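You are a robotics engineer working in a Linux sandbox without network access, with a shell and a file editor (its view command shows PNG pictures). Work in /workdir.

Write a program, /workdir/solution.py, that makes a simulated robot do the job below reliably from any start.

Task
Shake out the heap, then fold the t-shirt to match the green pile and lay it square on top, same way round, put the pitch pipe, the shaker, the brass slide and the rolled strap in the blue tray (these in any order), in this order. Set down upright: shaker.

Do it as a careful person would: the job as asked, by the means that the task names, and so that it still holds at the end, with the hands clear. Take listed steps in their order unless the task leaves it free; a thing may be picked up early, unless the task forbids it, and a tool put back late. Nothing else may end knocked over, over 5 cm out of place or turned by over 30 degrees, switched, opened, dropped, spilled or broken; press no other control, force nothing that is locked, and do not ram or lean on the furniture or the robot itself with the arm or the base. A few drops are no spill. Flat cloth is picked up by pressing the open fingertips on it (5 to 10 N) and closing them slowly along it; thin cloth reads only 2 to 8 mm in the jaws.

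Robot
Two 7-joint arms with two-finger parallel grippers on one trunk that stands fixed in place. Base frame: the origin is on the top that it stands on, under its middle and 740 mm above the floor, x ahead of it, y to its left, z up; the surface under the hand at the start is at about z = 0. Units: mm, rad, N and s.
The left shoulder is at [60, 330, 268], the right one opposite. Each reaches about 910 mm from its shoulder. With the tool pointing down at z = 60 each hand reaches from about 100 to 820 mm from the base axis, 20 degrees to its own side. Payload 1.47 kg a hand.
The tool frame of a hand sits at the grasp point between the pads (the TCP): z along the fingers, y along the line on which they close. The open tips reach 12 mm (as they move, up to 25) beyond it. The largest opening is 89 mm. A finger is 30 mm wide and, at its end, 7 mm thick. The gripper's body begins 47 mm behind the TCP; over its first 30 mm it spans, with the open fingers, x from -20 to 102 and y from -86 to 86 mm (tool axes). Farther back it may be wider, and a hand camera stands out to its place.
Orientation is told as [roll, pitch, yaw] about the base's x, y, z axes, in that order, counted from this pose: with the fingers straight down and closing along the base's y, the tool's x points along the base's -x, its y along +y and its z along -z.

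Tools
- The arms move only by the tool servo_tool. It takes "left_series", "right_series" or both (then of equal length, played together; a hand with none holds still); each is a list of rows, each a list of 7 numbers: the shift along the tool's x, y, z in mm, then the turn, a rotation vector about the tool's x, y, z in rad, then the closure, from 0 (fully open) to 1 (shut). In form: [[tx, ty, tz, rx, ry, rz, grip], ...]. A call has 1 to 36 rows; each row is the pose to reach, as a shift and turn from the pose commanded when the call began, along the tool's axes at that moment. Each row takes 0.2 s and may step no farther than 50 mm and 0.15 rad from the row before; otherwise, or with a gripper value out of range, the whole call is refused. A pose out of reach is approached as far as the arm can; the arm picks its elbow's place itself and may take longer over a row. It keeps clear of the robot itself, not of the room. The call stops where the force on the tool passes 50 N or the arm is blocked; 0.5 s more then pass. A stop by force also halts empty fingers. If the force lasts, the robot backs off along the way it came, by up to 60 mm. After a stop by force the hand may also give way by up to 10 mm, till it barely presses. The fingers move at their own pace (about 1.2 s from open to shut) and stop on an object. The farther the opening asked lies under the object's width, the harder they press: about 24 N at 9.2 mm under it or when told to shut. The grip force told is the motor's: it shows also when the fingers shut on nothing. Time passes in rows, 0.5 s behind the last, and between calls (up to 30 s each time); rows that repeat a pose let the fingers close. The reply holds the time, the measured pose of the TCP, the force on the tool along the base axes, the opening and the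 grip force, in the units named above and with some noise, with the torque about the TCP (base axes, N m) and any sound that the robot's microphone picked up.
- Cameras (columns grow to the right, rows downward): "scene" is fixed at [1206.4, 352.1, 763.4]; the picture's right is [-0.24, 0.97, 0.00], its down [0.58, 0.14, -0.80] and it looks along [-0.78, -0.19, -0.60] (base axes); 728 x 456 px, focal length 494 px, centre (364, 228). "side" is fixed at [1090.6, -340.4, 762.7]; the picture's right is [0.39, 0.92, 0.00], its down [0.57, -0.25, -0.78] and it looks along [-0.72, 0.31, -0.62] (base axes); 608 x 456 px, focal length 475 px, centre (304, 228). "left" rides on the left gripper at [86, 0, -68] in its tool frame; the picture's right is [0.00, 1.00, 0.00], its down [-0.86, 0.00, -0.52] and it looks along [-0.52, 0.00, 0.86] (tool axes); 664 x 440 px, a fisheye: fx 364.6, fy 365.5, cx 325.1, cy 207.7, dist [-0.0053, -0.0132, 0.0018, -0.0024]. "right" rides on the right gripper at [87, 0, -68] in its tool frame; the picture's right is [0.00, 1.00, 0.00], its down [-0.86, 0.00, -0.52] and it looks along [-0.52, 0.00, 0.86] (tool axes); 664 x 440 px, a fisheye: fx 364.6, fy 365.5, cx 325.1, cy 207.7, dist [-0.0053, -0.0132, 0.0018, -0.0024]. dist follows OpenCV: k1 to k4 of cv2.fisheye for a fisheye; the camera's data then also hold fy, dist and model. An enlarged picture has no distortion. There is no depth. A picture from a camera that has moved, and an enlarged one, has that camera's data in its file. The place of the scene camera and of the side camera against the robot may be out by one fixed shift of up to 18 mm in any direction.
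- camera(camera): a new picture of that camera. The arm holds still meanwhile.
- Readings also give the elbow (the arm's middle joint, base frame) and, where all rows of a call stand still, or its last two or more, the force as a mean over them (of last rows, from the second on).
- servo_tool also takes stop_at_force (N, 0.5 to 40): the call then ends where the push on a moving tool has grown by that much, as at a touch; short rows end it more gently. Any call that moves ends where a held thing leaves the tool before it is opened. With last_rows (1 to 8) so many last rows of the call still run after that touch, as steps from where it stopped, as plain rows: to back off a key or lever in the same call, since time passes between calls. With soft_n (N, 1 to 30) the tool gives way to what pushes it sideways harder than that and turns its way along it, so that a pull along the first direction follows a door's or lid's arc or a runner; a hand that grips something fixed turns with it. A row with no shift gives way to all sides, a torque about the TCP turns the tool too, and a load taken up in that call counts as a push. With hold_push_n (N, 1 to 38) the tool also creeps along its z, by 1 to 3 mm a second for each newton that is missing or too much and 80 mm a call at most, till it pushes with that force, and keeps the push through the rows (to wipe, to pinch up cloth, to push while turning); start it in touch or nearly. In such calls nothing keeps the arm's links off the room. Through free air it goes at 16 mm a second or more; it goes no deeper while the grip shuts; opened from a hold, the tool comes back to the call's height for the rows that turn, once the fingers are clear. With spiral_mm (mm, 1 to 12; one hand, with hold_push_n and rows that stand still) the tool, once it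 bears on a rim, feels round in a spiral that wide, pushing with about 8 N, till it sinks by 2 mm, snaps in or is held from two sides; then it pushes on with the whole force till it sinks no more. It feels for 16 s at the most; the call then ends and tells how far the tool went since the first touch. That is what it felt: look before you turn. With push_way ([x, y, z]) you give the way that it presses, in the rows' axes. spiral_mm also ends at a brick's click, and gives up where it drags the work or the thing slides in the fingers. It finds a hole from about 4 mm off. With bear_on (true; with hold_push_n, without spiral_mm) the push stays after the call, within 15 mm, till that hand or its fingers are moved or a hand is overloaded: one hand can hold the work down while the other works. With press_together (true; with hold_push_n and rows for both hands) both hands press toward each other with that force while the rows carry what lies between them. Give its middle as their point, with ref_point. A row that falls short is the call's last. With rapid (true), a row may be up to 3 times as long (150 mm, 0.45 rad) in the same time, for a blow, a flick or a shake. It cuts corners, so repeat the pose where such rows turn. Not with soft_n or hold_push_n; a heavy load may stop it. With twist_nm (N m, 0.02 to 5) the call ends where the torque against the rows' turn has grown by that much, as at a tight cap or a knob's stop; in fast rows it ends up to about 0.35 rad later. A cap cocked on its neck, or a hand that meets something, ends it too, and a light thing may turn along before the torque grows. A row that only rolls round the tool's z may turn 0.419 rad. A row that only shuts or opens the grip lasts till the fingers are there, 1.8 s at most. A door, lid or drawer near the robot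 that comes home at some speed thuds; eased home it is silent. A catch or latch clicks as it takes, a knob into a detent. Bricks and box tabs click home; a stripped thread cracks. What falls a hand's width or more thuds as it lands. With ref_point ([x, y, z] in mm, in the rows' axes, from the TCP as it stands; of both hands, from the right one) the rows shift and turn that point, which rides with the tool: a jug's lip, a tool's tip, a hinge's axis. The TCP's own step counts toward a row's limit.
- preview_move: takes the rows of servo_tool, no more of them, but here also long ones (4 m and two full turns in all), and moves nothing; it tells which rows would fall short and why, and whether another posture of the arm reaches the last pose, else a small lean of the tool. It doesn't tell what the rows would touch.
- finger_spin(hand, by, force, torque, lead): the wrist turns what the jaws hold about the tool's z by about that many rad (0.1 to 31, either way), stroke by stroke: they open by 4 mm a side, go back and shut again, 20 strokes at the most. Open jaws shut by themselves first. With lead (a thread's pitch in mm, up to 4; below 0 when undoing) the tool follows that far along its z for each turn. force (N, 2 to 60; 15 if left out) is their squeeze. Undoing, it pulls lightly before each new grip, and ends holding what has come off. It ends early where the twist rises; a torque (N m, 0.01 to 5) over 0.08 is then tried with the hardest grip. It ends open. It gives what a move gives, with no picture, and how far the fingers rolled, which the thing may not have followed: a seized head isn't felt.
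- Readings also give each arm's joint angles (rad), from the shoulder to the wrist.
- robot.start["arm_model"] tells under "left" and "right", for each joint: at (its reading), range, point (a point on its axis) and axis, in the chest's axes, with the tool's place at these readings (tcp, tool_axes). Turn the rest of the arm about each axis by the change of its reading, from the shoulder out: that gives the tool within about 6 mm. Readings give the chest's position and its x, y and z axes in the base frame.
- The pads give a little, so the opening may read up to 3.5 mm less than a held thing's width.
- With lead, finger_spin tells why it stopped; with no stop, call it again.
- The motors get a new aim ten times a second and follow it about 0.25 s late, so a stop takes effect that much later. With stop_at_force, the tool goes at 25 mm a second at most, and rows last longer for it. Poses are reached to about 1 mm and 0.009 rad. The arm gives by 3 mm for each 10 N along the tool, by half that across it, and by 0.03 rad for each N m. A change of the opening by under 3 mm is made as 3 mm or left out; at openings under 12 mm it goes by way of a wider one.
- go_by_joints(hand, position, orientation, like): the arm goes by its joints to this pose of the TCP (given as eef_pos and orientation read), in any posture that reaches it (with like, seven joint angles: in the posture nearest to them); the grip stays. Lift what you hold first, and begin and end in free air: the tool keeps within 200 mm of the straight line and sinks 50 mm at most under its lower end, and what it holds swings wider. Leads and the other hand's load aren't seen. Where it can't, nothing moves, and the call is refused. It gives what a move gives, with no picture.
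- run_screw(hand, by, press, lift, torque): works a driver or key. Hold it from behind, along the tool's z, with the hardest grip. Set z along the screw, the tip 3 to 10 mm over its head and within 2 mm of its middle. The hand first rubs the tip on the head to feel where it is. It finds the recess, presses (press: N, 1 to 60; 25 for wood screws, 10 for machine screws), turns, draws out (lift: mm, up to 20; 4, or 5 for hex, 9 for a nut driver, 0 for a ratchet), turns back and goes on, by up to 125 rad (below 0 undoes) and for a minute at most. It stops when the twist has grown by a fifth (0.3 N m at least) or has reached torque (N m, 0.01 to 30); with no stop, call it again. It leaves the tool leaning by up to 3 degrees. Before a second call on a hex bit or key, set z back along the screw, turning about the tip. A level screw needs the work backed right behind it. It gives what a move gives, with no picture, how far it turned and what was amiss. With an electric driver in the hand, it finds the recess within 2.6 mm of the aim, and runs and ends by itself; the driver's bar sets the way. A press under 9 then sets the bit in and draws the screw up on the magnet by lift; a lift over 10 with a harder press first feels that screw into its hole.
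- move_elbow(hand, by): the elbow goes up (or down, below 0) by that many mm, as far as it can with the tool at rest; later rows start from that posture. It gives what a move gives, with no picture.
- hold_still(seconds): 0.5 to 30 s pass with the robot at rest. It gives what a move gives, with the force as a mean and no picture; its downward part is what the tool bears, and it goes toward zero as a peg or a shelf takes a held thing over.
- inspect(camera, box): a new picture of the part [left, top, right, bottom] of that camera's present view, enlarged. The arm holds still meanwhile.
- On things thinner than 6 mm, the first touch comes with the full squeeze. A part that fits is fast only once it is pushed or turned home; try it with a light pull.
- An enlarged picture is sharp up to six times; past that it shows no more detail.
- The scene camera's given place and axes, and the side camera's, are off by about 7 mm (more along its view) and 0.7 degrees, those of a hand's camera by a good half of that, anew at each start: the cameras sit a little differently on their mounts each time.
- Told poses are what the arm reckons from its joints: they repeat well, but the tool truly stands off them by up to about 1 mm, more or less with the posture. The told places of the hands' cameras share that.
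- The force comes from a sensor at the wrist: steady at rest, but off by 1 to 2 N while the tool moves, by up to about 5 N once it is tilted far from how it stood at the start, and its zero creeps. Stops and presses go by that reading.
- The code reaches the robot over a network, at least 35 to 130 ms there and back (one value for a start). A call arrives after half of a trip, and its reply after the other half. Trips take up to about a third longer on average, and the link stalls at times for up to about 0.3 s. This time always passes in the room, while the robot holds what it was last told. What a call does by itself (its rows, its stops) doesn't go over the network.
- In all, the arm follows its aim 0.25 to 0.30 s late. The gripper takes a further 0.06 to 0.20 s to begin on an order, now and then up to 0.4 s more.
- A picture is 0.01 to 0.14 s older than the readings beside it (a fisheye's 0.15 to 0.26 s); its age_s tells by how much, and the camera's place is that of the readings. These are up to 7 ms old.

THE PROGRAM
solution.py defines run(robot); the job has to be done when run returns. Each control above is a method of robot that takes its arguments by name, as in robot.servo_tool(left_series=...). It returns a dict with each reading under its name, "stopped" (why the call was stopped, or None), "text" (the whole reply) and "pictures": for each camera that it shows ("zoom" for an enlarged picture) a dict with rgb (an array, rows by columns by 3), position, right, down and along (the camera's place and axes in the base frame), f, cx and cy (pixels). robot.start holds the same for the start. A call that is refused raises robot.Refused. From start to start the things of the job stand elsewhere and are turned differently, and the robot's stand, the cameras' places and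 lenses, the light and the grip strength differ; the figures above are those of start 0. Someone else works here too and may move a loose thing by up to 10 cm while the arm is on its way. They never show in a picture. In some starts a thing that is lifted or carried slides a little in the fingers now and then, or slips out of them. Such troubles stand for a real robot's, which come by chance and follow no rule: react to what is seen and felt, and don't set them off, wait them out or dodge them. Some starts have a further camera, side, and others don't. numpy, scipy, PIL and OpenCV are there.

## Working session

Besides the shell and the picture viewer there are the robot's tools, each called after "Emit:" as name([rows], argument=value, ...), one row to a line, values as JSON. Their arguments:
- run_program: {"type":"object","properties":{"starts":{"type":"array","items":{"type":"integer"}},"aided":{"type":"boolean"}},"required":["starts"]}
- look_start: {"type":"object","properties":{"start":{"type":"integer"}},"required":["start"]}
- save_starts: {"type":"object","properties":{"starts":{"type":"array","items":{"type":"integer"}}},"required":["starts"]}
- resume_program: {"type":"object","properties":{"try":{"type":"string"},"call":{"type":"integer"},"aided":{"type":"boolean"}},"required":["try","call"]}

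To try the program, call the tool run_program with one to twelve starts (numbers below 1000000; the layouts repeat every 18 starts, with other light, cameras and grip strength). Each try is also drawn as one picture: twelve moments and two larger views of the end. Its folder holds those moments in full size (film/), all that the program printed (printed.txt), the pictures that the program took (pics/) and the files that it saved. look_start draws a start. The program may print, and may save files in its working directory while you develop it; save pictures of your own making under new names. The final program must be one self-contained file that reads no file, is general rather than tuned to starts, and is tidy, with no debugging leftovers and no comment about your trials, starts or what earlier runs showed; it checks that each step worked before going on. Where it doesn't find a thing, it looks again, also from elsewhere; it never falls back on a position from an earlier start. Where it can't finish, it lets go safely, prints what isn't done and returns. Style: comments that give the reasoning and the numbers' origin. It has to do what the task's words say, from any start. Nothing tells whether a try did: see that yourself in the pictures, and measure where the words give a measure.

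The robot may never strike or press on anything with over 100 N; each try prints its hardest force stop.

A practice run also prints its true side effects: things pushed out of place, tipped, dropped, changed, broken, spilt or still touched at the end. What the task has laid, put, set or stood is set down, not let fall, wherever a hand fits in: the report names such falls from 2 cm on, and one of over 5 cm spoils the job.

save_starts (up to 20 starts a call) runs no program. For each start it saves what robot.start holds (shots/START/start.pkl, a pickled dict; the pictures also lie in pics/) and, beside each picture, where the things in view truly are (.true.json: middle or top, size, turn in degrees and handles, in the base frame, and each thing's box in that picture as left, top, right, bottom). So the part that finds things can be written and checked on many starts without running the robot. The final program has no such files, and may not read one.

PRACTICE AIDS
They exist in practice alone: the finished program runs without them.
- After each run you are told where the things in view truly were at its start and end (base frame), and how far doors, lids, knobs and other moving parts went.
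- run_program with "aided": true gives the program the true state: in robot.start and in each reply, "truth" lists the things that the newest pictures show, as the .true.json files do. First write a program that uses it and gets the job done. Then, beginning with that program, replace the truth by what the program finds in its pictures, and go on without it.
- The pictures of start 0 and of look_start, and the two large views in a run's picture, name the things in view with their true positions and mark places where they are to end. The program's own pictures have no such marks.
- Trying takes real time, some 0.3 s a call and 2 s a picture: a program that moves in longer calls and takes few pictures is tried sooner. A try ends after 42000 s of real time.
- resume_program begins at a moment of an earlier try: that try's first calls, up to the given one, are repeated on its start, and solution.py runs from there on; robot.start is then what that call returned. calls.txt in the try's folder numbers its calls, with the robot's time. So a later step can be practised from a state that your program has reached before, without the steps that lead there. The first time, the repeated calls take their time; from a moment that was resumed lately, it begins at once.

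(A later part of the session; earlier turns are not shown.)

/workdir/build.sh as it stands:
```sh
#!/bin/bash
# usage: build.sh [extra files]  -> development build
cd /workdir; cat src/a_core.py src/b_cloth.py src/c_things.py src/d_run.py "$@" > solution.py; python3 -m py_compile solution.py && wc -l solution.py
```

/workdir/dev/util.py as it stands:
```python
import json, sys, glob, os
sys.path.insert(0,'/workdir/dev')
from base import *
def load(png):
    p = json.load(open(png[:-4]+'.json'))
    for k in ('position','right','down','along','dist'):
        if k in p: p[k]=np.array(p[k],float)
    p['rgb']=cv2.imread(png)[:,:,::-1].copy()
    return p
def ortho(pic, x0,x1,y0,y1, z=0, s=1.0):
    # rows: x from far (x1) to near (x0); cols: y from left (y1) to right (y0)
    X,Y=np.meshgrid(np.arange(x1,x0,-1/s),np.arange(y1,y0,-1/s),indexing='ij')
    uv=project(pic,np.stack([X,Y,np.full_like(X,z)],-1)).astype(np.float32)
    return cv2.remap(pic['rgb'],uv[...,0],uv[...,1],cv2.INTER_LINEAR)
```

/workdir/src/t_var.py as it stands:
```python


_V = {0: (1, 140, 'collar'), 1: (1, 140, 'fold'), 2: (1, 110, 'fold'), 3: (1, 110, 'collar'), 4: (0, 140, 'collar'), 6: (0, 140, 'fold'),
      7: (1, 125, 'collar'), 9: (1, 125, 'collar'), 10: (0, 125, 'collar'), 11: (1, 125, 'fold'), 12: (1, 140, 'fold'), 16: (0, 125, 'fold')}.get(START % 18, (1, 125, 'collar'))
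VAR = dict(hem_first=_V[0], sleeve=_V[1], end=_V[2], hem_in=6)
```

```bash
cd /workdir && sed -n 1,330p src/b_cloth.py
```

```text
# ---------------------------------------------------------------- seeing the shirt

# `pile` is the rectangle of the pile's top, its axis toward the collar, and `top` its height.
# `lane` is the y of the free strip of table in which the shirt is spread, and `far` the x
# up to which the table is known to reach.
Bench = namedtuple("Bench", "pile top lane far")
SMALLEST_SHIRT = 12000  # mm2; a third of a folded one


def print_area(plan, outline):
    inside = cv2.erode(np.uint8(plan.fill(outline)), np.ones((9, 9), np.uint8)) > 0
    return (inside & ~plan.green).sum() * plan.mm ** 2


def pile_box(outline):
    """The rectangle round a folded shirt, its axis toward the notch of the collar."""
    def notch(box):
        u, v = to_box(box, outline).T
        return box.length / 2 - u[np.abs(v) < 20].max()

    axis = box_of(outline).axis
    return max((box_along(outline, turned(axis, k * np.pi / 2)) for k in range(4)), key=notch)


def outline_near(arms, xy, level):
    """The outline of the green thing that lies about there, on that level."""
    for height in (450, 620):
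        plan = Plan(arms.look(xy + [20, 0], height), level, mm=1.0)
        for outline in plan.outlines(plan.green, SMALLEST_SHIRT):
            if distance(outline.mean(0), xy) < 120 and plan.shows_whole(outline):
                sketch('near', plan, [outline, box_corners(box_of(outline))])  #D
                return outline
    raise Trouble("the pile was not found again")


def see_shirt(arms, bench, about=None, height=635):
    """The outline of the shirt, in the lane unless told otherwise, and the area of its print that shows."""
    # From 635 mm up, the camera sees 265 mm ahead.
    about = (bench.far - 255, bench.lane) if about is None else about
    for shift in ((0, 0), (60, 0), (0, 150), (0, -150)):
        plan = Plan(arms.look(np.add(about, shift), height), 4)
        # The pile is as green as the shirt, which may touch it.
        block = [np.r_[corner, z] for corner in box_corners(bench.pile, 9) for z in (4, bench.top + 2)]
        outlines = plan.outlines(plan.green & ~plan.fill(hull(plan.on_level(block))), SMALLEST_SHIRT)
        if outlines and plan.shows_whole(outlines[0]):
            see_shirt.plan = plan  #D
            return outlines[0], print_area(plan, outlines[0])
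        height = 635
    raise Trouble("the shirt was not found")


def corners(outline):
    """Where the outline turns by over 0.7 rad, judged over 18 mm to each side."""
    before, after = outline - np.roll(outline, 9, 0), np.roll(outline, -9, 0) - outline
    turn = wrap(heading(after.T) - heading(before.T))
    sharpest = np.max([np.roll(turn, k) for k in range(-7, 8)], 0)
    return np.flatnonzero((turn >= sharpest) & (turn > 0.7))


def along_outline(outline, i, mm):
    return outline[(i + np.asarray(mm, int) // 2) % len(outline)]


def spot_in_corner(outline, i):
    """A place for both fingertips in the middle of a corner, and the way in which the corner opens."""
    way = unit(sum(unit(along_outline(outline, i, mm) - outline[i]) for mm in (20, -20)))
    return outline[i] + 18 * way, way


def spot_by_corner(outline, i):
    """A place beside a corner, just within the longer straight edge from it, and that edge's way."""
    def straight(sense):
        for length in range(16, len(outline), 2):
            edge = along_outline(outline, i, sense * np.arange(0, length + 1, 2)) - outline[i]
            if np.abs(edge @ perp(unit(edge[-1]))).max() > 5:
                return length
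        return 0

    sense = max((1, -1), key=straight)
    way = unit(along_outline(outline, i, 40 * sense) - along_outline(outline, i, 4 * sense))
    return outline[i] + 20 * way + 9 * sense * perp(way), way


def far_tips(outline):
    """The corners for the left and the right hand: the tips of the sleeves, as far as one can tell.

    Where the shoulders lie open, the tips are 490 mm apart with a nearly straight edge between
    them. In a heap, the corners that lie farthest apart are the best guess.
    """
    def worth(pair):
        i, j = pair
        chord = distance(outline[i], outline[j])
        edge = 2 * min(abs(i - j), len(outline) - abs(i - j))
        return chord + 0.3 * (outline[i, 1] - outline[j, 1]) + 300 * (chord > 440 and edge < 1.2 * chord)

    pairs = list(permutations(corners(outline), 2))
    if not pairs:
        raise Trouble("the shirt shows no corners")
    return max(pairs, key=worth)


def hem_corners(outline):
    """The left and the right end of the hem if it lies open at the far side, else None."""
    i, j = (np.argmax(outline @ [1, 0.6 * side]) for side in (1, -1))
    across = unit(outline[i] - outline[j])
    edge = np.roll(outline, -j, 0)[:(i - j) % len(outline) + 1]
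    straight = np.abs((edge - outline[j]) @ perp(across)).max() < 25
    # The body is 305 mm wide, and its sides leave the hem at right angles.
    square = all(abs((along_outline(outline, k, mm) - outline[k]) @ across) < 30 for k, mm in ((i, 80), (j, -80)))
    return (outline[i], outline[j]) if straight and square and 275 < distance(outline[i], outline[j]) < 340 else None


def body_box(outline, left, right):
    """The rectangle of a spread shirt without its sleeves, its axis from the collar to the hem."""
    hem = Box((left + right) / 2, -perp(unit(left - right)), 0, 0)
    u, v = to_box(hem, outline).T
    # The sides give a truer middle line than the corners, which the fingers have disturbed.
    sides = np.array([np.polyfit(u[on], v[on], 1) for on in ((u < -25) & (u > -200) & (side * v > 100) for side in (1, -1))])
    slope, middle = sides.mean(0)
    return to_ends(Box(from_box(hem, 0, middle), turned(hem.axis, slope), 0, sides[0, 1] - sides[1, 1]), outline)


def to_ends(body, outline):
    """The body's rectangle, drawn out from the tips of the collar to the hem."""
    u, v = to_box(body, outline).T
    neck, hem = u[np.abs(v) < 80].min(), np.median(u[(np.abs(v) < 70) & (u > u.max() - 40)])
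    return body._replace(centre=from_box(body, (neck + hem) / 2, 0), length=hem - neck)


# ---------------------------------------------------------------- handling cloth

def tip_pose(hand, point, camera_way, opening, lean):
    """The pose that has the lowest edge of the fingertips at the point's height."""
    pose = make_pose(hand, point, camera_way, opening, lean)
    axes = tool_axes(pose)
    pose[:3] += [0, 0, FINGER_HALF_WIDTH * abs(axes[2, 0])] - tip_depth(opening) * axes[:, 2]
    return pose


def pinch_pose(hand, xy, camera_way, least_tilt=0.0):
    """Both fingertips on flat cloth. The hand tilts in the fingers' own plane, so they press alike."""
    lean = lean_to_reach(hand, [*xy, 25], camera_way, span=ARM_SPAN + 8)
    if np.linalg.norm(lean) < least_tilt:
        lean = least_tilt * camera_way
    return tip_pose(hand, [*xy, 0.3], camera_way, 26, lean)


def approach(hand, pose):
    """Poses 150 and 100 mm over a pinch; the higher one may need more lean."""
    high = moved(pose, up=150)
    high[3:5] = lean_to_reach(hand, high, lean=pose[3:5])
    return [high, moved(pose, up=100)]


def pinch(arms, poses, inward, push=5.5):
    """Presses the open tips on the cloth and shuts them; a hand that misses tries nearer to `inward`."""
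    arms.travel({hand: approach(hand, pose) for hand, pose in poses.items()}, clear=150)
    unloaded = {hand: arms.upward_force(hand) for hand in poses}
    for _ in range(3):
        arms.go({hand: [moved(pose, up=30), moved(pose, up=9), pose] for hand, pose in poses.items()})
        for _ in range(3):
            excess = {hand: arms.upward_force(hand) - unloaded[hand] - push for hand in poses}
            # The arm gives by 0.3 mm for each newton.
            nearer = {hand: moved(arms.aim[hand], up=np.clip(0.33 * more, -2, 9))
                      for hand, more in excess.items() if not -0.55 * push < more < push}
            if not nearer:
                break
            arms.go(nearer)
        arms.grip(poses, 0)
        # Two layers read 2 mm or more.
        poses = {hand: moved(pose, by=8 * unit(inward - pose[:2])) for hand, pose in poses.items() if arms.opening(hand) < 1.2}
        if not poses:
            return
        log('MISSED PINCH', list(poses))  #D
    raise Trouble("the cloth could not be pinched")


def carry(arms, goals, **options):
    """Moves hands that hold cloth, and checks that they still do."""
    arms.go({hand: [moved(pose, opening=0) for pose in poses] for hand, poses in goals.items()}, **options)
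    if min(map(arms.opening, goals)) < 0.8:
        raise Trouble("the cloth slipped out of the fingers")


def release(arms, sweeps, opening=38):
    """Opens, and sweeps low before rising, which draws the fingers out of cloth that hooks round them."""
    arms.go({hand: [moved(arms.aim[hand], by, up, opening) for by, up in (((0, 0), 0), (sweep, 10), (sweep, 70))]
             for hand, sweep in sweeps.items()})


# ---------------------------------------------------------------- shaking out

def side_by_side(x, y, half_gap, z):
    """Both hands, shut, to either side of y. Their cameras point inward, clear of the cloth below."""
    points = {hand: [x, y + SIDE[hand] * half_gap, z] for hand in HANDS}
    return {hand: make_pose(hand, point, [0, -SIDE[hand]], 0, lean_to_reach(hand, point, span=600))
            for hand, point in points.items()}


def shake(arms, x, y, half_gap, low, high):
    arms.play(in_turn(*(side_by_side(x, y, half_gap, z) for z in (low, high, low, high, high))), rapid=True)


def drag_within_reach(arms, outline, i, hand):
    """If `hand` can't pinch that corner, the other one drags it nearer; tells whether it did."""
    def tilt(xy):
        return np.linalg.norm(lean_to_reach(hand, [*xy, 20], span=ARM_SPAN + 8))

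    spot, way = spot_in_corner(outline, i)
    # Tilted by over 0.8 rad, the fingers no longer gather the cloth.
    if tilt(spot) < 0.79:
        return False
    way_to_go = next((mm for mm in range(0, 300, 5) if tilt(spot + [0, SIDE[hand] * mm]) < 0.55), 300)
    shift = np.array([-10, SIDE[hand] * (way_to_go + 8)])
    helper = other(hand)
    pinch(arms, {helper: pinch_pose(helper, spot, way, 0.4)}, outline.mean(0), push=4)
    carry(arms, {helper: [moved(arms.aim[helper], 15 * unit(shift), 8), moved(arms.aim[helper], shift, 5)]})
    release(arms, {helper: (0, 0)})
    return True


def shake_by_sleeves(arms, bench, outline, heaped):
    """Lifts the shirt by two far tips, pulls it taut, shakes it and lays it down toward the robot."""
    tips = dict(zip(HANDS, far_tips(outline)))
    for hand, i in tips.items():
        if drag_within_reach(arms, outline, i, hand):
            return
    poses = {}
    for hand, i in tips.items():
        spot, way = spot_by_corner(outline, i) if heaped and hand == hand_at(outline.mean(0)) else spot_in_corner(outline, i)
        # A hand that reaches far has to tilt away from its shoulder; beside a heap, a tilt keeps the camera off it.
        if np.linalg.norm(lean_to_reach(hand, [*spot, 20], span=ARM_SPAN + 8)) > 0.3:
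            way = unit(spot - SHOULDER[hand])
        poses[hand] = pinch_pose(hand, spot, way, 0.35 * (heaped and hand != hand_at(outline.mean(0))))
    sketch('tips', see_shirt.plan, [outline], [p[:2] + 24.5 * tool_axes(p)[:2, 2] for p in poses.values()])  #D
    pinch(arms, poses, outline.mean(0), push=4.5)
    # Held at 430 mm, the shirt hangs clear of the table and of the pile; both arms reach that near the middle.
    y = np.clip(bench.lane, -120, 170)
    toward = np.sign(bench.lane - outline[:, 1].mean())
    lifted = {hand: moved(arms.aim[hand], (-25, 30 * (SIDE[hand] + toward)), 130) for hand in HANDS}
    carry(arms, in_turn(lifted, side_by_side(520, y, 200, 430)))
    arms.feel({hand: moved(arms.aim[hand], (0, 75 * SIDE[hand])) for hand in HANDS}, step=5, force=2.5)
    half_gap = (arms.aim["left"][1] - arms.aim["right"][1]) / 2 - 4
    shake(arms, 520, y, half_gap, 340, 430)
    arms.robot.camera(camera='scene')  #D
    # The lower edge lands at the far side, and the hands close in so that the sleeves stay within the lane.
    x = min(bench.far - 15, 680)
    carry(arms, in_turn(side_by_side(x, bench.lane, half_gap, 360), side_by_side(x - 255, bench.lane, half_gap - 20, 130),
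                        side_by_side(max(x - 340, 290), bench.lane, min(half_gap, 185), 48)))
    release(arms, {hand: (0, 0) for hand in HANDS})


def shake_by_hem(arms, bench, left, right):
    """Lifts the shirt by the corners of its hem, shakes it and casts it down flat, the collar near."""
    across = unit(left - right)
    spots = {"left": left - 18 * across + 11 * perp(across), "right": right + 18 * across + 11 * perp(across)}
    pinch(arms, {hand: pinch_pose(hand, spot, -SIDE[hand] * across) for hand, spot in spots.items()},
          (left + right) / 2 + 200 * perp(across))
    half_gap = distance(*spots.values()) / 2 + 2
    carry(arms, in_turn(side_by_side(left[0] - 140, bench.lane, half_gap, 220), side_by_side(300, bench.lane, half_gap, 485)))
    shake(arms, 300, bench.lane, half_gap, 420, 510)
    start, end = np.array([190, 465]), np.array([min(bench.far - 35, 670), 38])
    carry(arms, in_turn(side_by_side(start[0], bench.lane, half_gap, start[1])))
    # A brisk cast, forward a little ahead of downward, lands the shoulders first and drags the sleeves open.
    cast = start + (end - start) * np.array([(0.24, 0.16), (0.47, 0.38), (0.69, 0.62), (0.87, 0.84), (1, 1), (1, 1)])
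    arms.play(in_turn(*(side_by_side(x, bench.lane, half_gap, z) for x, z in cast)), rapid=True)
    release(arms, {hand: (10, 0) for hand in HANDS})


def spread_shirt(arms, bench, about):
    """Shakes the shirt out till it lies flat and face down; returns its outline and its body."""
    outline, _ = see_shirt(arms, bench, about, 420)
    for _ in range(6):
        hem = hem_corners(outline)
        log('SPREAD', hem, area(outline), time.strftime('%H:%M:%S'))  #D
        if hem:
            shake_by_hem(arms, bench, *hem)
        else:
            # Spread out, the shirt covers 140000 mm2.
            shake_by_sleeves(arms, bench, outline, heaped=area(outline) < 60000)
        outline, printed = see_shirt(arms, bench)
        sketch('spread', see_shirt.plan, [outline])  #D
        hem = hem_corners(outline)
        # From the collar to the hem it measures 425 mm; its print, on the chest, covers 4000 mm2.
        if hem and np.ptp(outline @ perp(unit(hem[0] - hem[1]))) > 405 and printed < 1000:
            return outline, body_box(outline, *hem)
    raise Trouble("the shirt would not lie flat and face down")


# ---------------------------------------------------------------- folding

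def flap_path(start, end, level, end_level):
    """Points on a flattened half circle: the flap stays slack, so the rest is not dragged along."""
    span = distance(start, end)
    return [np.r_[(start + end) / 2 + (start - end) / 2 * np.cos(t), (0.36 * span + 8) * np.sin(t) + level + (end_level - level) * t / np.pi]
            for t in np.linspace(0, np.pi, max(5, int(span / 30)) + 1)]


def fold_flap(arms, body, start, end, end_level):
    """One hand, whichever reaches better, takes the cloth at `start` over to `end` (in the body's axes)."""
    start, end = from_box(body, *start), from_box(body, *end)

    def awkward(hand):
        reach = distance([start, end], SHOULDER[hand])
        return max(reach.max() - 640, 2 * (ARM_FOLDED - reach.min()), 0) + 0.01 * reach.max()

    hand = min(HANDS, key=awkward)
    pinch(arms, {hand: pinch_pose(hand, start, body.axis)}, body.centre)
    carry(arms, {hand: [tip_pose(hand, point, body.axis, 0, lean_to_reach(hand, point + [0, 0, 25]))
                        for point in flap_path(start, end, 0, end_level)[1:]]})
    release(arms, {hand: 22 * unit(end - start)})


def sleeve_spot(body, outline, side):
    """The middle of a sleeve's opening, in the body's axes."""
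    u, v = to_box(body, outline).T
    return to_box(body, outline[np.argmax(side * v - 0.7 * np.abs(u + body.length / 2 - VAR['sleeve']))]) - [0, 13 * side]


def fold_sides(arms, bench, outline, body):
    """Folds both sides in, to the pile's width; returns the strip's outline."""
    def mirrored(v):
        # The roll of the fold and the cloth in the jaws take up some 17 mm.
        return np.sign(v) * (bench.pile.width + 17) - v

    def look():
        outline = see_shirt(arms, bench)[0]
        sketch('fold', see_shirt.plan, [outline, box_corners(body._replace(width=bench.pile.width))])  #D
        return outline
```

```bash
cd /workdir && sed -n 330,700p src/b_cloth.py
```

```text
    def fold_hem_corners(outline):
        u, v = to_box(body, outline).T
        done = False
        for side in (1, -1):
            i = np.argmax(np.where(u > body.length / 2 - 120, side * v + 0.8 * u, -np.inf))
            log('hem corner', side, u[i] - body.length / 2, v[i])  #D
            if side * v[i] > bench.pile.width / 2 + 12:
                fold_flap(arms, body, (u[i] - 16, v[i] - 11 * side), (body.length / 2 - 16, mirrored(side * (body.width / 2 - 11 + VAR['hem_in']))), 11)
                done = True
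        return look() if done else outline

    flat = outline
    if VAR['hem_first']:  #D
        outline = fold_hem_corners(outline)
    for side, level in ((1, 11), (-1, 16)):
        spot = sleeve_spot(body, outline, side)
        # Folding the hem has pushed the sleeve in; the picture before tells its true length.
        reach = max(side * spot[1], side * sleeve_spot(body, flat, side)[1])
        log('sleeve', side, spot + [body.length / 2, 0], reach)  #D
        fold_flap(arms, body, spot, (spot[0], mirrored(side * reach)), level)
    return fold_hem_corners(look())


# Ways for one of two hands to hold a band of cloth by its side: which way the camera points
# (1 inward, -1 outward), how far the fingers tilt inward, and how far the hand is turned.
# An inward camera needs a tilt that lifts it over the other hand.
HOLDS = [(camera, tilt, turn) for camera, tilts in ((-1, (0.15, 0.3, 0.42)), (1, (0.45, 0.6, 0.78)))
         for tilt in tilts for turn in (0, 0.4, -0.4, 0.8, -0.8)]


def held_path(hand, hold, stations, opening):
    """How awkward that hold is along the stations, and the hand's poses at them."""
    camera, tilt, turn = hold
    poses, extra = [], []
    for point, axis, half_gap in stations:
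        inward = -SIDE[hand] * perp(axis)
        # Tilted fingers touch with their outer corner.
        tip = point - np.r_[(half_gap - 12 * np.sin(tilt)) * inward, 0]
        way = turned(inward, turn)
        lean = tilt * way
        for _ in range(2):
            lean = lean_to_reach(hand, tip_pose(hand, tip, way, 0, lean), lean=tilt * way)
        poses.append(tip_pose(hand, tip, camera * way, 0 if poses else opening, lean))
        extra.append(distance(lean, tilt * way))
    camera_low = min((tool_axes(pose) @ [102, 0, -47 - 24])[2] for pose in (poses[0], poses[-1])) < 15
    unwinds = np.abs(np.diff([pose[5] for pose in poses])).max() > 2
    # At the pinch, any further lean would lift one fingertip off the cloth.
    return abs(turn) + 0.3 * tilt + 6 * extra[0] + extra[-1] + 100 * (camera_low or unwinds), poses


def carry_with_both(arms, stations, opening, push, inward):
    """Pinches a band of cloth with both hands at the first station and takes it through the rest.

    A station is the point midway between the fingertips, the band's axis, and half the hands' gap.
    """
    def reached(paths):
        return arms.can_reach({hand: approach(hand, poses[0]) + poses for hand, poses in paths.items()})

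    arms.travel({})
    choices = []
    for hand in HANDS:
        ranked = sorted((held_path(hand, hold, stations, opening) + (hold,) for hold in HOLDS), key=lambda choice: choice[0])
        choices.append(list(islice((choice for choice in ranked if choice[0] < 100 and reached({hand: choice[1]})), 6)))
    for left, right in sorted(product(*choices), key=lambda pair: pair[0][0] + pair[1][0]):
        if reached({"left": left[1], "right": right[1]}):
            break
    else:
        log('NO HOLD', [[(round(c[0], 2), c[2]) for c in cs] for cs in choices])  #D
        raise Trouble("the two hands can't reach along the way")
    log('HOLD', round(left[0], 2), left[2], round(right[0], 2), right[2])  #D
    if VAR.get('dry'): return  #D
    pinch(arms, {"left": left[1][0], "right": right[1][0]}, inward, push)
    carry(arms, {"left": left[1][1:], "right": right[1][1:]})


def fold_in_half(arms, bench, outline, body):
    """Takes the collar end over to the hem, which brings the chest up."""
    body = to_ends(body, outline)
    u, v = to_box(body, outline).T
    # The shoulders slope; both fingertips have to be on the cloth.
    start = max(u[np.abs(v - 62 * side) < 6].min() for side in (1, -1)) + 21
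    # The fold's roll takes 8 mm, and the collar ends 17 mm farther on than it lay from the fingers.
    overhang = 2 * (bench.pile.length + 3) - (body.length - 8)
    end = body.length / 2 + overhang - (start + body.length / 2 + 17)
    log('half', body, start + body.length / 2, overhang, end - body.length / 2)  #D
    path = flap_path(from_box(body, start, 0), from_box(body, end, 0), 2.5, 19)
    stations = [(point, body.axis, half_gap) for point, half_gap in zip(path, np.linspace(64, 68, len(path)))]
    carry_with_both(arms, stations, 30, 5.5, body.centre)
    if VAR.get('dry'): return body  #D
    release(arms, {hand: 35 * body.axis for hand in HANDS})
    return body


def raised(spot, way, length, level):
    """Points by which cloth that trails behind `spot` is peeled up, till `length` of it hangs."""
    return [np.r_[spot - way * length * back, level + length * up] for back, up in ((0, 0), (0.2, 0.42), (0.55, 0.78), (1, 1))]


def lay_on_pile(arms, bench, packet, hem):
    """Lets the folded shirt hang from both hands and lays it on the pile without dragging."""
    pile, opening = bench.pile, 40
    if VAR['end'] == 'collar':
        sense, depth = 1, max(packet.length / 2 - to_box(packet, hem)[0], 8) + 26
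    else:  #D
        sense, depth = -1, 22  #D
    # The jaws gather 18 mm of cloth from each side of their middle.
    hanging = packet.length - depth - 18
    take = from_box(packet, sense * (packet.length / 2 - depth), 0)
    leave = from_box(pile, sense * (hanging - packet.length / 2), 0)
    up, down = raised(take, sense * packet.axis, hanging, 4), raised(leave, sense * pile.axis, hanging, bench.top + 10)[::-1]
    clear = [0, 0, 30]
    stations = [(point, packet.axis, 62 if k == 0 else 65) for k, point in enumerate(up + [np.r_[up[-1][:2], down[0][2]] + clear])]
    stations += [(point, pile.axis, 65) for point in [down[0] + clear] * 3 + down]
    log('transfer', packet, depth, hanging, take, leave)  #D
    carry_with_both(arms, stations, opening, 7, packet.centre)
    if VAR.get('dry'): return  #D
    arms.robot.camera(camera='scene')  #D
    release(arms, {hand: 10 * sense * pile.axis for hand in HANDS}, 50)


def fold_shirt(arms, bench, heap):
    outline, body = spread_shirt(arms, bench, heap)
    log('BODY', body, time.strftime('%H:%M:%S'))  #D
    outline = fold_sides(arms, bench, outline, body)
    body = fold_in_half(arms, bench, outline, body)
    packet = box_along(outline_near(arms, from_box(body, body.length / 4, 0), 15), body.axis)
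    log('PACKET', packet, time.strftime('%H:%M:%S'))  #D
    bench = bench._replace(pile=box_of(outline_near(arms, bench.pile.centre, bench.top - 3), bench.pile.axis))
    lay_on_pile(arms, bench, packet, from_box(body, body.length / 2, 0))
    laid = outline_near(arms, bench.pile.centre, bench.top + 15)
    log('LAID', box_of(laid, bench.pile.axis), to_box(bench.pile, laid).min(0), to_box(bench.pile, laid).max(0), bench.pile, time.strftime('%H:%M:%S'))  #D
    arms.robot.inspect(camera=hand_at(bench.pile.centre), box=[180, 40, 470, 300])  #D
```

```bash
cd /workdir && cat src/c_things.py
```

```text
# ---------------------------------------------------------------- the small things

# All four are upright cylinders. Sizes are as measured; `face` is the width of the coloured top
# where only the top bears the colour. `slot` is the place in the tray, along and across it: two
# rows, each with a wide and a narrow thing, set so that the fingers fit beside them.
Kind = namedtuple("Kind", "name colour diameter height face slot")
KINDS = (Kind("pitch pipe", "red", 52, 17, 46, (36, 24)),
         Kind("brass slide", "yellow", 25, 50, None, (36, -42)),
         Kind("rolled strap", "purple", 46, 40, 46, (-36, 29)),
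         Kind("shaker", "yellow", 36, 52, None, (-36, -37)))
TRAY_RIM, TRAY_FLOOR = 36.0, 4.0
BASE_PLATE = 66.0  # radius of an arm's foot
# `lying` is the way of a fallen thing's axis, and None for one that stands.
Thing = namedtuple("Thing", "kind xy lying")
AROUND = np.array([way_of(a) for a in np.linspace(0, 2 * np.pi, 24, endpoint=False)])


def colour_masks(plan):
    """Colours are judged against the wood's, which takes out the light and the colour cast."""
    r, g, b = np.moveaxis(np.log(plan.rgb + 6), -1, 0)
    wood = plan.seen & (r - b > 0.35) & (r - g > 0.1) & (g > np.log(40))
    if not wood.any():
        raise Trouble("the table is not in the picture")
    reddish, bluish = r - g - np.median((r - g)[wood]), b - g - np.median((b - g)[wood])
    masks = {"red": (reddish > 0.3) & (bluish > -0.15),
             "yellow": bluish < -0.25,
             "purple": (bluish > 0.55) & (reddish > -0.27),
             "blue": (bluish > 0.5) & (reddish < -0.4)}
    return {colour: mask & plan.seen for colour, mask in masks.items()}


def rims(kind, xy, lying, floor):
    """Points on the edges that bound a thing's colour."""
    radius = kind.diameter / 2
    if lying is not None:
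        ring = np.c_[AROUND[:, :1] * perp(lying), AROUND[:, 1] + 1] * radius
        return np.vstack([ring + np.r_[xy + end * kind.height / 2 * lying, floor] for end in (1, -1)])
    top = np.c_[xy + AROUND * (kind.face or kind.diameter) / 2, np.full(len(AROUND), floor + kind.height)]
    # In the tray, glossy sides mirror its blue.
    return top if kind.face or floor else np.vstack([top, top - [0, 0, kind.height]])


def fit_thing(plan, outline, kind, lying, floor):
    """Shifts a model till it reaches as far as the outline in all directions; gives the misfit too."""
    extent, xy = (outline @ AROUND.T).max(0), outline.mean(0)
    for _ in range(5):
        gap = extent - (plan.on_level(rims(kind, xy, lying, floor)) @ AROUND.T).max(0)
        xy = xy + 1.8 * gap @ AROUND / len(AROUND)
    # Blur and the colour threshold widen or narrow an outline evenly, so that counts for half.
    # In doubt, a thing stands.
    return np.hypot(gap.std(), gap.mean() / 2) + 0.5 * (lying is not None), Thing(kind, xy, lying)


def find_things(pic, tray=None):
    """The tray, as the rectangle of its rim, and the things by name, as far as the picture shows them."""
    y = pic["position"][1]
    plan = Plan(pic, TRAY_RIM, (60, 640, y - 380, y + 380), mm=1.0)
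    masks = colour_masks(plan)
    for rim in map(hull, plan.outlines(masks["blue"], 12000)):
        if box_fill(rim) > 0.93 and plan.shows_whole(rim):
            tray = box_of(rim)
            break
    fits = []
    for colour in {kind.colour for kind in KINDS}:
        # Closing bridges the pipe's letters and the slide's shiny rim.
        mask = cv2.morphologyEx(np.uint8(masks[colour]), cv2.MORPH_CLOSE, np.ones((5, 5), np.uint8))
        for outline in plan.outlines(mask, 200)[:6]:
            floor = TRAY_FLOOR * (tray is not None and outside_box(tray, outline.mean(0)) < 0)
            # The two tall things may have been knocked over.
            fits.append(min((fit_thing(plan, outline, kind, lying, floor) for kind in KINDS if kind.colour == colour
                             for lying in [None, *([] if kind.face else AROUND[:12])]), key=lambda fit: fit[0]))
    things = {thing.kind.name: thing for misfit, thing in sorted(fits, key=lambda fit: -fit[0]) if misfit < 3.0}
    log('   see', *[(t.kind.name[:5], float(round(m, 1)), t.xy.round().tolist(), t.lying) for m, t in fits])  #D
    sketch('things', plan, [plan.on_level(rims(*t, 0)) for t in things.values()] + ([box_corners(tray)] if tray else []))  #D
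    return tray, things


def survey_things(arms, hand, about):
    """Looks from one place after another till the tray and all four things have been seen."""
    tray, things = None, {}
    # Shiny tops glare when seen from straight above, so the later views are from well aside.
    for shift, height in (((0, 0), 450), ((-60, 170), 450), ((-60, -190), 450), ((-90, 0), 400), ((40, 0), 620)):
        tray, seen = find_things(arms.look(about + shift, height, hand), tray)
        for k, t in seen.items(): log('   err', k, k in arms.truth and t.xy - arms.truth[k]['centre'][:2], k in arms.truth and arms.truth[k]['tilt'])  #D
        if tray and 'lesson box' in arms.truth: log('   err tray', tray.centre - arms.truth['lesson box']['top'][:2], tray[1:])  #D
        things = {**seen, **things}
        if tray and len(things) == len(KINDS):
            break
    if tray is None:
        raise Trouble("the tray was not found")
    return tray, things


def footprint(thing):
    """Radius and height of the room that a thing takes."""
    kind = thing.kind
    if thing.lying is None:
        return kind.diameter / 2, kind.height
    return np.hypot(kind.diameter, kind.height) / 2, kind.diameter


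def clearance(pose, things, tray):
    """The least room between the hand, on its way down to the pose, and what stands about."""
    opening = (1 - pose[6]) * FULL_OPENING
    # Fingers are 7 mm thick at the tip and widen toward their links; the camera's bracket reaches
    # 102 mm to the side, 47 mm behind the TCP.
    points = [(x, side * (opening / 2 + out * thick), tip_depth(opening) - back)
              for back, thick in ((0, 7), (15, 10), (30, 13), (45, 22), (60, 36))
              for x in (-FINGER_HALF_WIDTH, 0, FINGER_HALF_WIDTH) for side in (1, -1) for out in (0, 1)]
    points += [(x, y, -47) for x in (50, 75, 102) for y in (-20, 0, 20)]
    points = pose[:3] + np.array(points) @ tool_axes(pose).T
    xy, z = points[:, :2], points[:, 2]
    rooms = [np.maximum(np.abs(outside_box(tray, xy) + 2) - 2, z - TRAY_RIM)]
    rooms += [distance(xy, foot) - BASE_PLATE for foot in SHOULDER.values()]
    for thing in things:
        radius, height = footprint(thing)
        rooms.append(np.maximum(distance(xy, thing.xy) - radius, z - height - TRAY_FLOOR))
    return np.min(rooms)


def grasp_pose(hand, thing, camera_way, tilt):
    """Open fingers round a thing. They tilt in their own plane only, so they still meet it flat."""
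    kind = thing.kind
    # Tips 28 mm under the top hold a thing above its middle and stay clear of the tray's rim.
    tips = max(footprint(thing)[1] - 28, 4) + FINGER_HALF_WIDTH * np.sin(abs(tilt))
    pose = make_pose(hand, [*thing.xy, 0], camera_way, kind.diameter + 17, tilt * camera_way)
    pose[:3] = np.r_[thing.xy, tips + 10] - (tip_depth(kind.diameter) - 10) * tool_axes(pose)[:, 2]
    return pose


def plan_grasp(arms, hand, things, names, tray):
    """The named thing and the grasp with the most room that the arm can reach."""
    options = []
    for name in names:
        thing, rest = things[name], [t for t in things.values() if t.kind.name != name]
        for camera_way in AROUND if thing.lying is None else (thing.lying, -thing.lying):
            for tilt in (0, -0.2, -0.35, 0.3):
                pose = grasp_pose(hand, thing, camera_way, tilt)
                # Over 10 mm of room is enough; then an upright hand and a short way to the tray count.
                worth = (min(clearance(pose, rest, tray), 10) - 8 * abs(tilt) + camera_way @ tray.axis
                         - distance(thing.xy, tray.centre) / 40)
                options.append((worth, thing, camera_way, tilt, pose))
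    for worth, thing, camera_way, tilt, pose in sorted(options, key=lambda option: -option[0])[:80]:
        if arms.can_reach({hand: [moved(pose, up=100), pose]}):
            log('grasp', thing.kind.name, round(worth, 1), camera_way, tilt, round(clearance(pose, [t for t in things.values() if t is not thing], tray), 1))  #D
            return thing, camera_way, tilt
    raise Trouble("no way was found to take the " + names[0])


def still_there(pic, thing, tray):
    """Whether the thing's colour shows over most of where it should."""
    x, y = thing.xy
    plan = Plan(pic, TRAY_RIM, (x - 150, x + 150, y - 150, y + 150), mm=1.0)
    shape = plan.fill(hull(plan.on_level(rims(*thing, TRAY_FLOOR * (outside_box(tray, thing.xy) < 0)))))
    share = colour_masks(plan)[thing.kind.colour][shape].mean()
    log('   there', thing.kind.name, round(share, 2))  #D
    return share > 0.4


def pick_up(arms, hand, thing, camera_way, tilt, tray):
    """Takes the thing after a last look from just above it; returns the pose of the grasp."""
    kind = thing.kind
    pose = grasp_pose(hand, thing, camera_way, tilt)
    arms.hurry({hand: [moved(pose, up=100)] * 2})
    if not still_there(arms.picture(hand), thing, tray):
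        raise Trouble("the " + kind.name + " has moved")
    arms.go({hand: moved(pose, up=footprint(thing)[1] - pose[2] + 35)})
    if arms.feel({hand: pose}, step=5, force=6):
        raise Trouble("the fingers met something beside the " + kind.name)
    arms.grip([hand], 0)
    if abs(arms.opening(hand) - kind.diameter) > 7:
        raise Trouble("the " + kind.name + " was missed")
    return arms.aim[hand].copy()


def set_in_tray(arms, hand, thing, grasp, rest, tray):
    """Carries the held thing low, so that it has not far to fall, and sets it down by touch."""
    kind = thing.kind
    slot = from_box(tray, *kind.slot)
    # Turning about the vertical alone keeps the thing upright, whatever the hand's tilt.
    turn = yaw_for(hand, slot, tray.axis) - grasp[5]
    down = np.r_[slot + turned(grasp[:2] - thing.xy, turn), grasp[2] + TRAY_FLOOR, turned(grasp[3:5], turn), grasp[5] + turn, 1]
    route = np.linspace(thing.xy, slot, 30)
    over = max([TRAY_RIM] + [footprint(t)[1] + TRAY_FLOOR for t in rest
                             if distance(route, t.xy).min() < footprint(t)[0] + kind.diameter / 2 + 14]) + 8
    arms.go({hand: [moved(grasp, up=over)] * 2 + [moved(down, up=over - TRAY_FLOOR)] * 2}, step=35)
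    if arms.opening(hand) < kind.diameter - 7:
        raise Trouble("the " + kind.name + " slipped out")
    touched = arms.feel({hand: moved(down, up=-5)}, step=3, force=3)
    log('   set', kind.name, touched, arms.aim[hand][2] - down[2])  #D
    arms.grip([hand], kind.diameter + 10)
    arms.go({hand: moved(arms.aim[hand], up=70)})


def fill_tray(arms, hand, about):
    """Puts the things in the tray one by one, with a new look each time; returns those left out."""
    for _ in range(3 * len(KINDS)):
        tray, things = survey_things(arms, hand, about)
        about = (tray.centre + np.mean([t.xy for t in things.values()] or [tray.centre], 0)) / 2 + [50, 0]
        left_out = [k.name for k in KINDS if k.name not in things or not stands_in(tray, things[k.name])]
        names = [name for name in left_out if name in things]
        if not names:
            break
        try:
            thing, camera_way, tilt = plan_grasp(arms, hand, things, names, tray)
            grasp = pick_up(arms, hand, thing, camera_way, tilt, tray)
            set_in_tray(arms, hand, thing, grasp, [t for t in things.values() if t is not thing], tray)
        except Trouble as trouble:
            print("Trying again:", trouble)
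            log("TROUBLE", trouble)  #D
            arms.grip([hand], 70)
    return left_out


def stands_in(tray, thing):
    upright = thing.lying is None or thing.kind.name != "shaker"
    return upright and outside_box(tray, thing.xy) < -thing.kind.diameter / 2 + 3
```

```bash
cd /workdir && ./build.sh src/t_var.py && timeout 500 python3 dev/fake2.py 0 1 2 3 4 6 7 9 10 11 12 16 2>&1 | tail -20
```

```text
1195 solution.py
0 ok calls 102 sim 178 cpu 0.9
1 ok calls 102 sim 180 cpu 0.9
2 ok calls 102 sim 178 cpu 0.8
3 ok calls 105 sim 188 cpu 0.9
4 ok calls 85 sim 153 cpu 0.8
6 ok calls 85 sim 155 cpu 0.8
7 ok calls 105 sim 191 cpu 0.9
9 ok calls 102 sim 183 cpu 0.9
10 ok calls 104 sim 200 cpu 0.9
11 ok calls 117 sim 207 cpu 0.9
12 ok calls 121 sim 227 cpu 0.9
16 ok calls 85 sim 155 cpu 0.8
```

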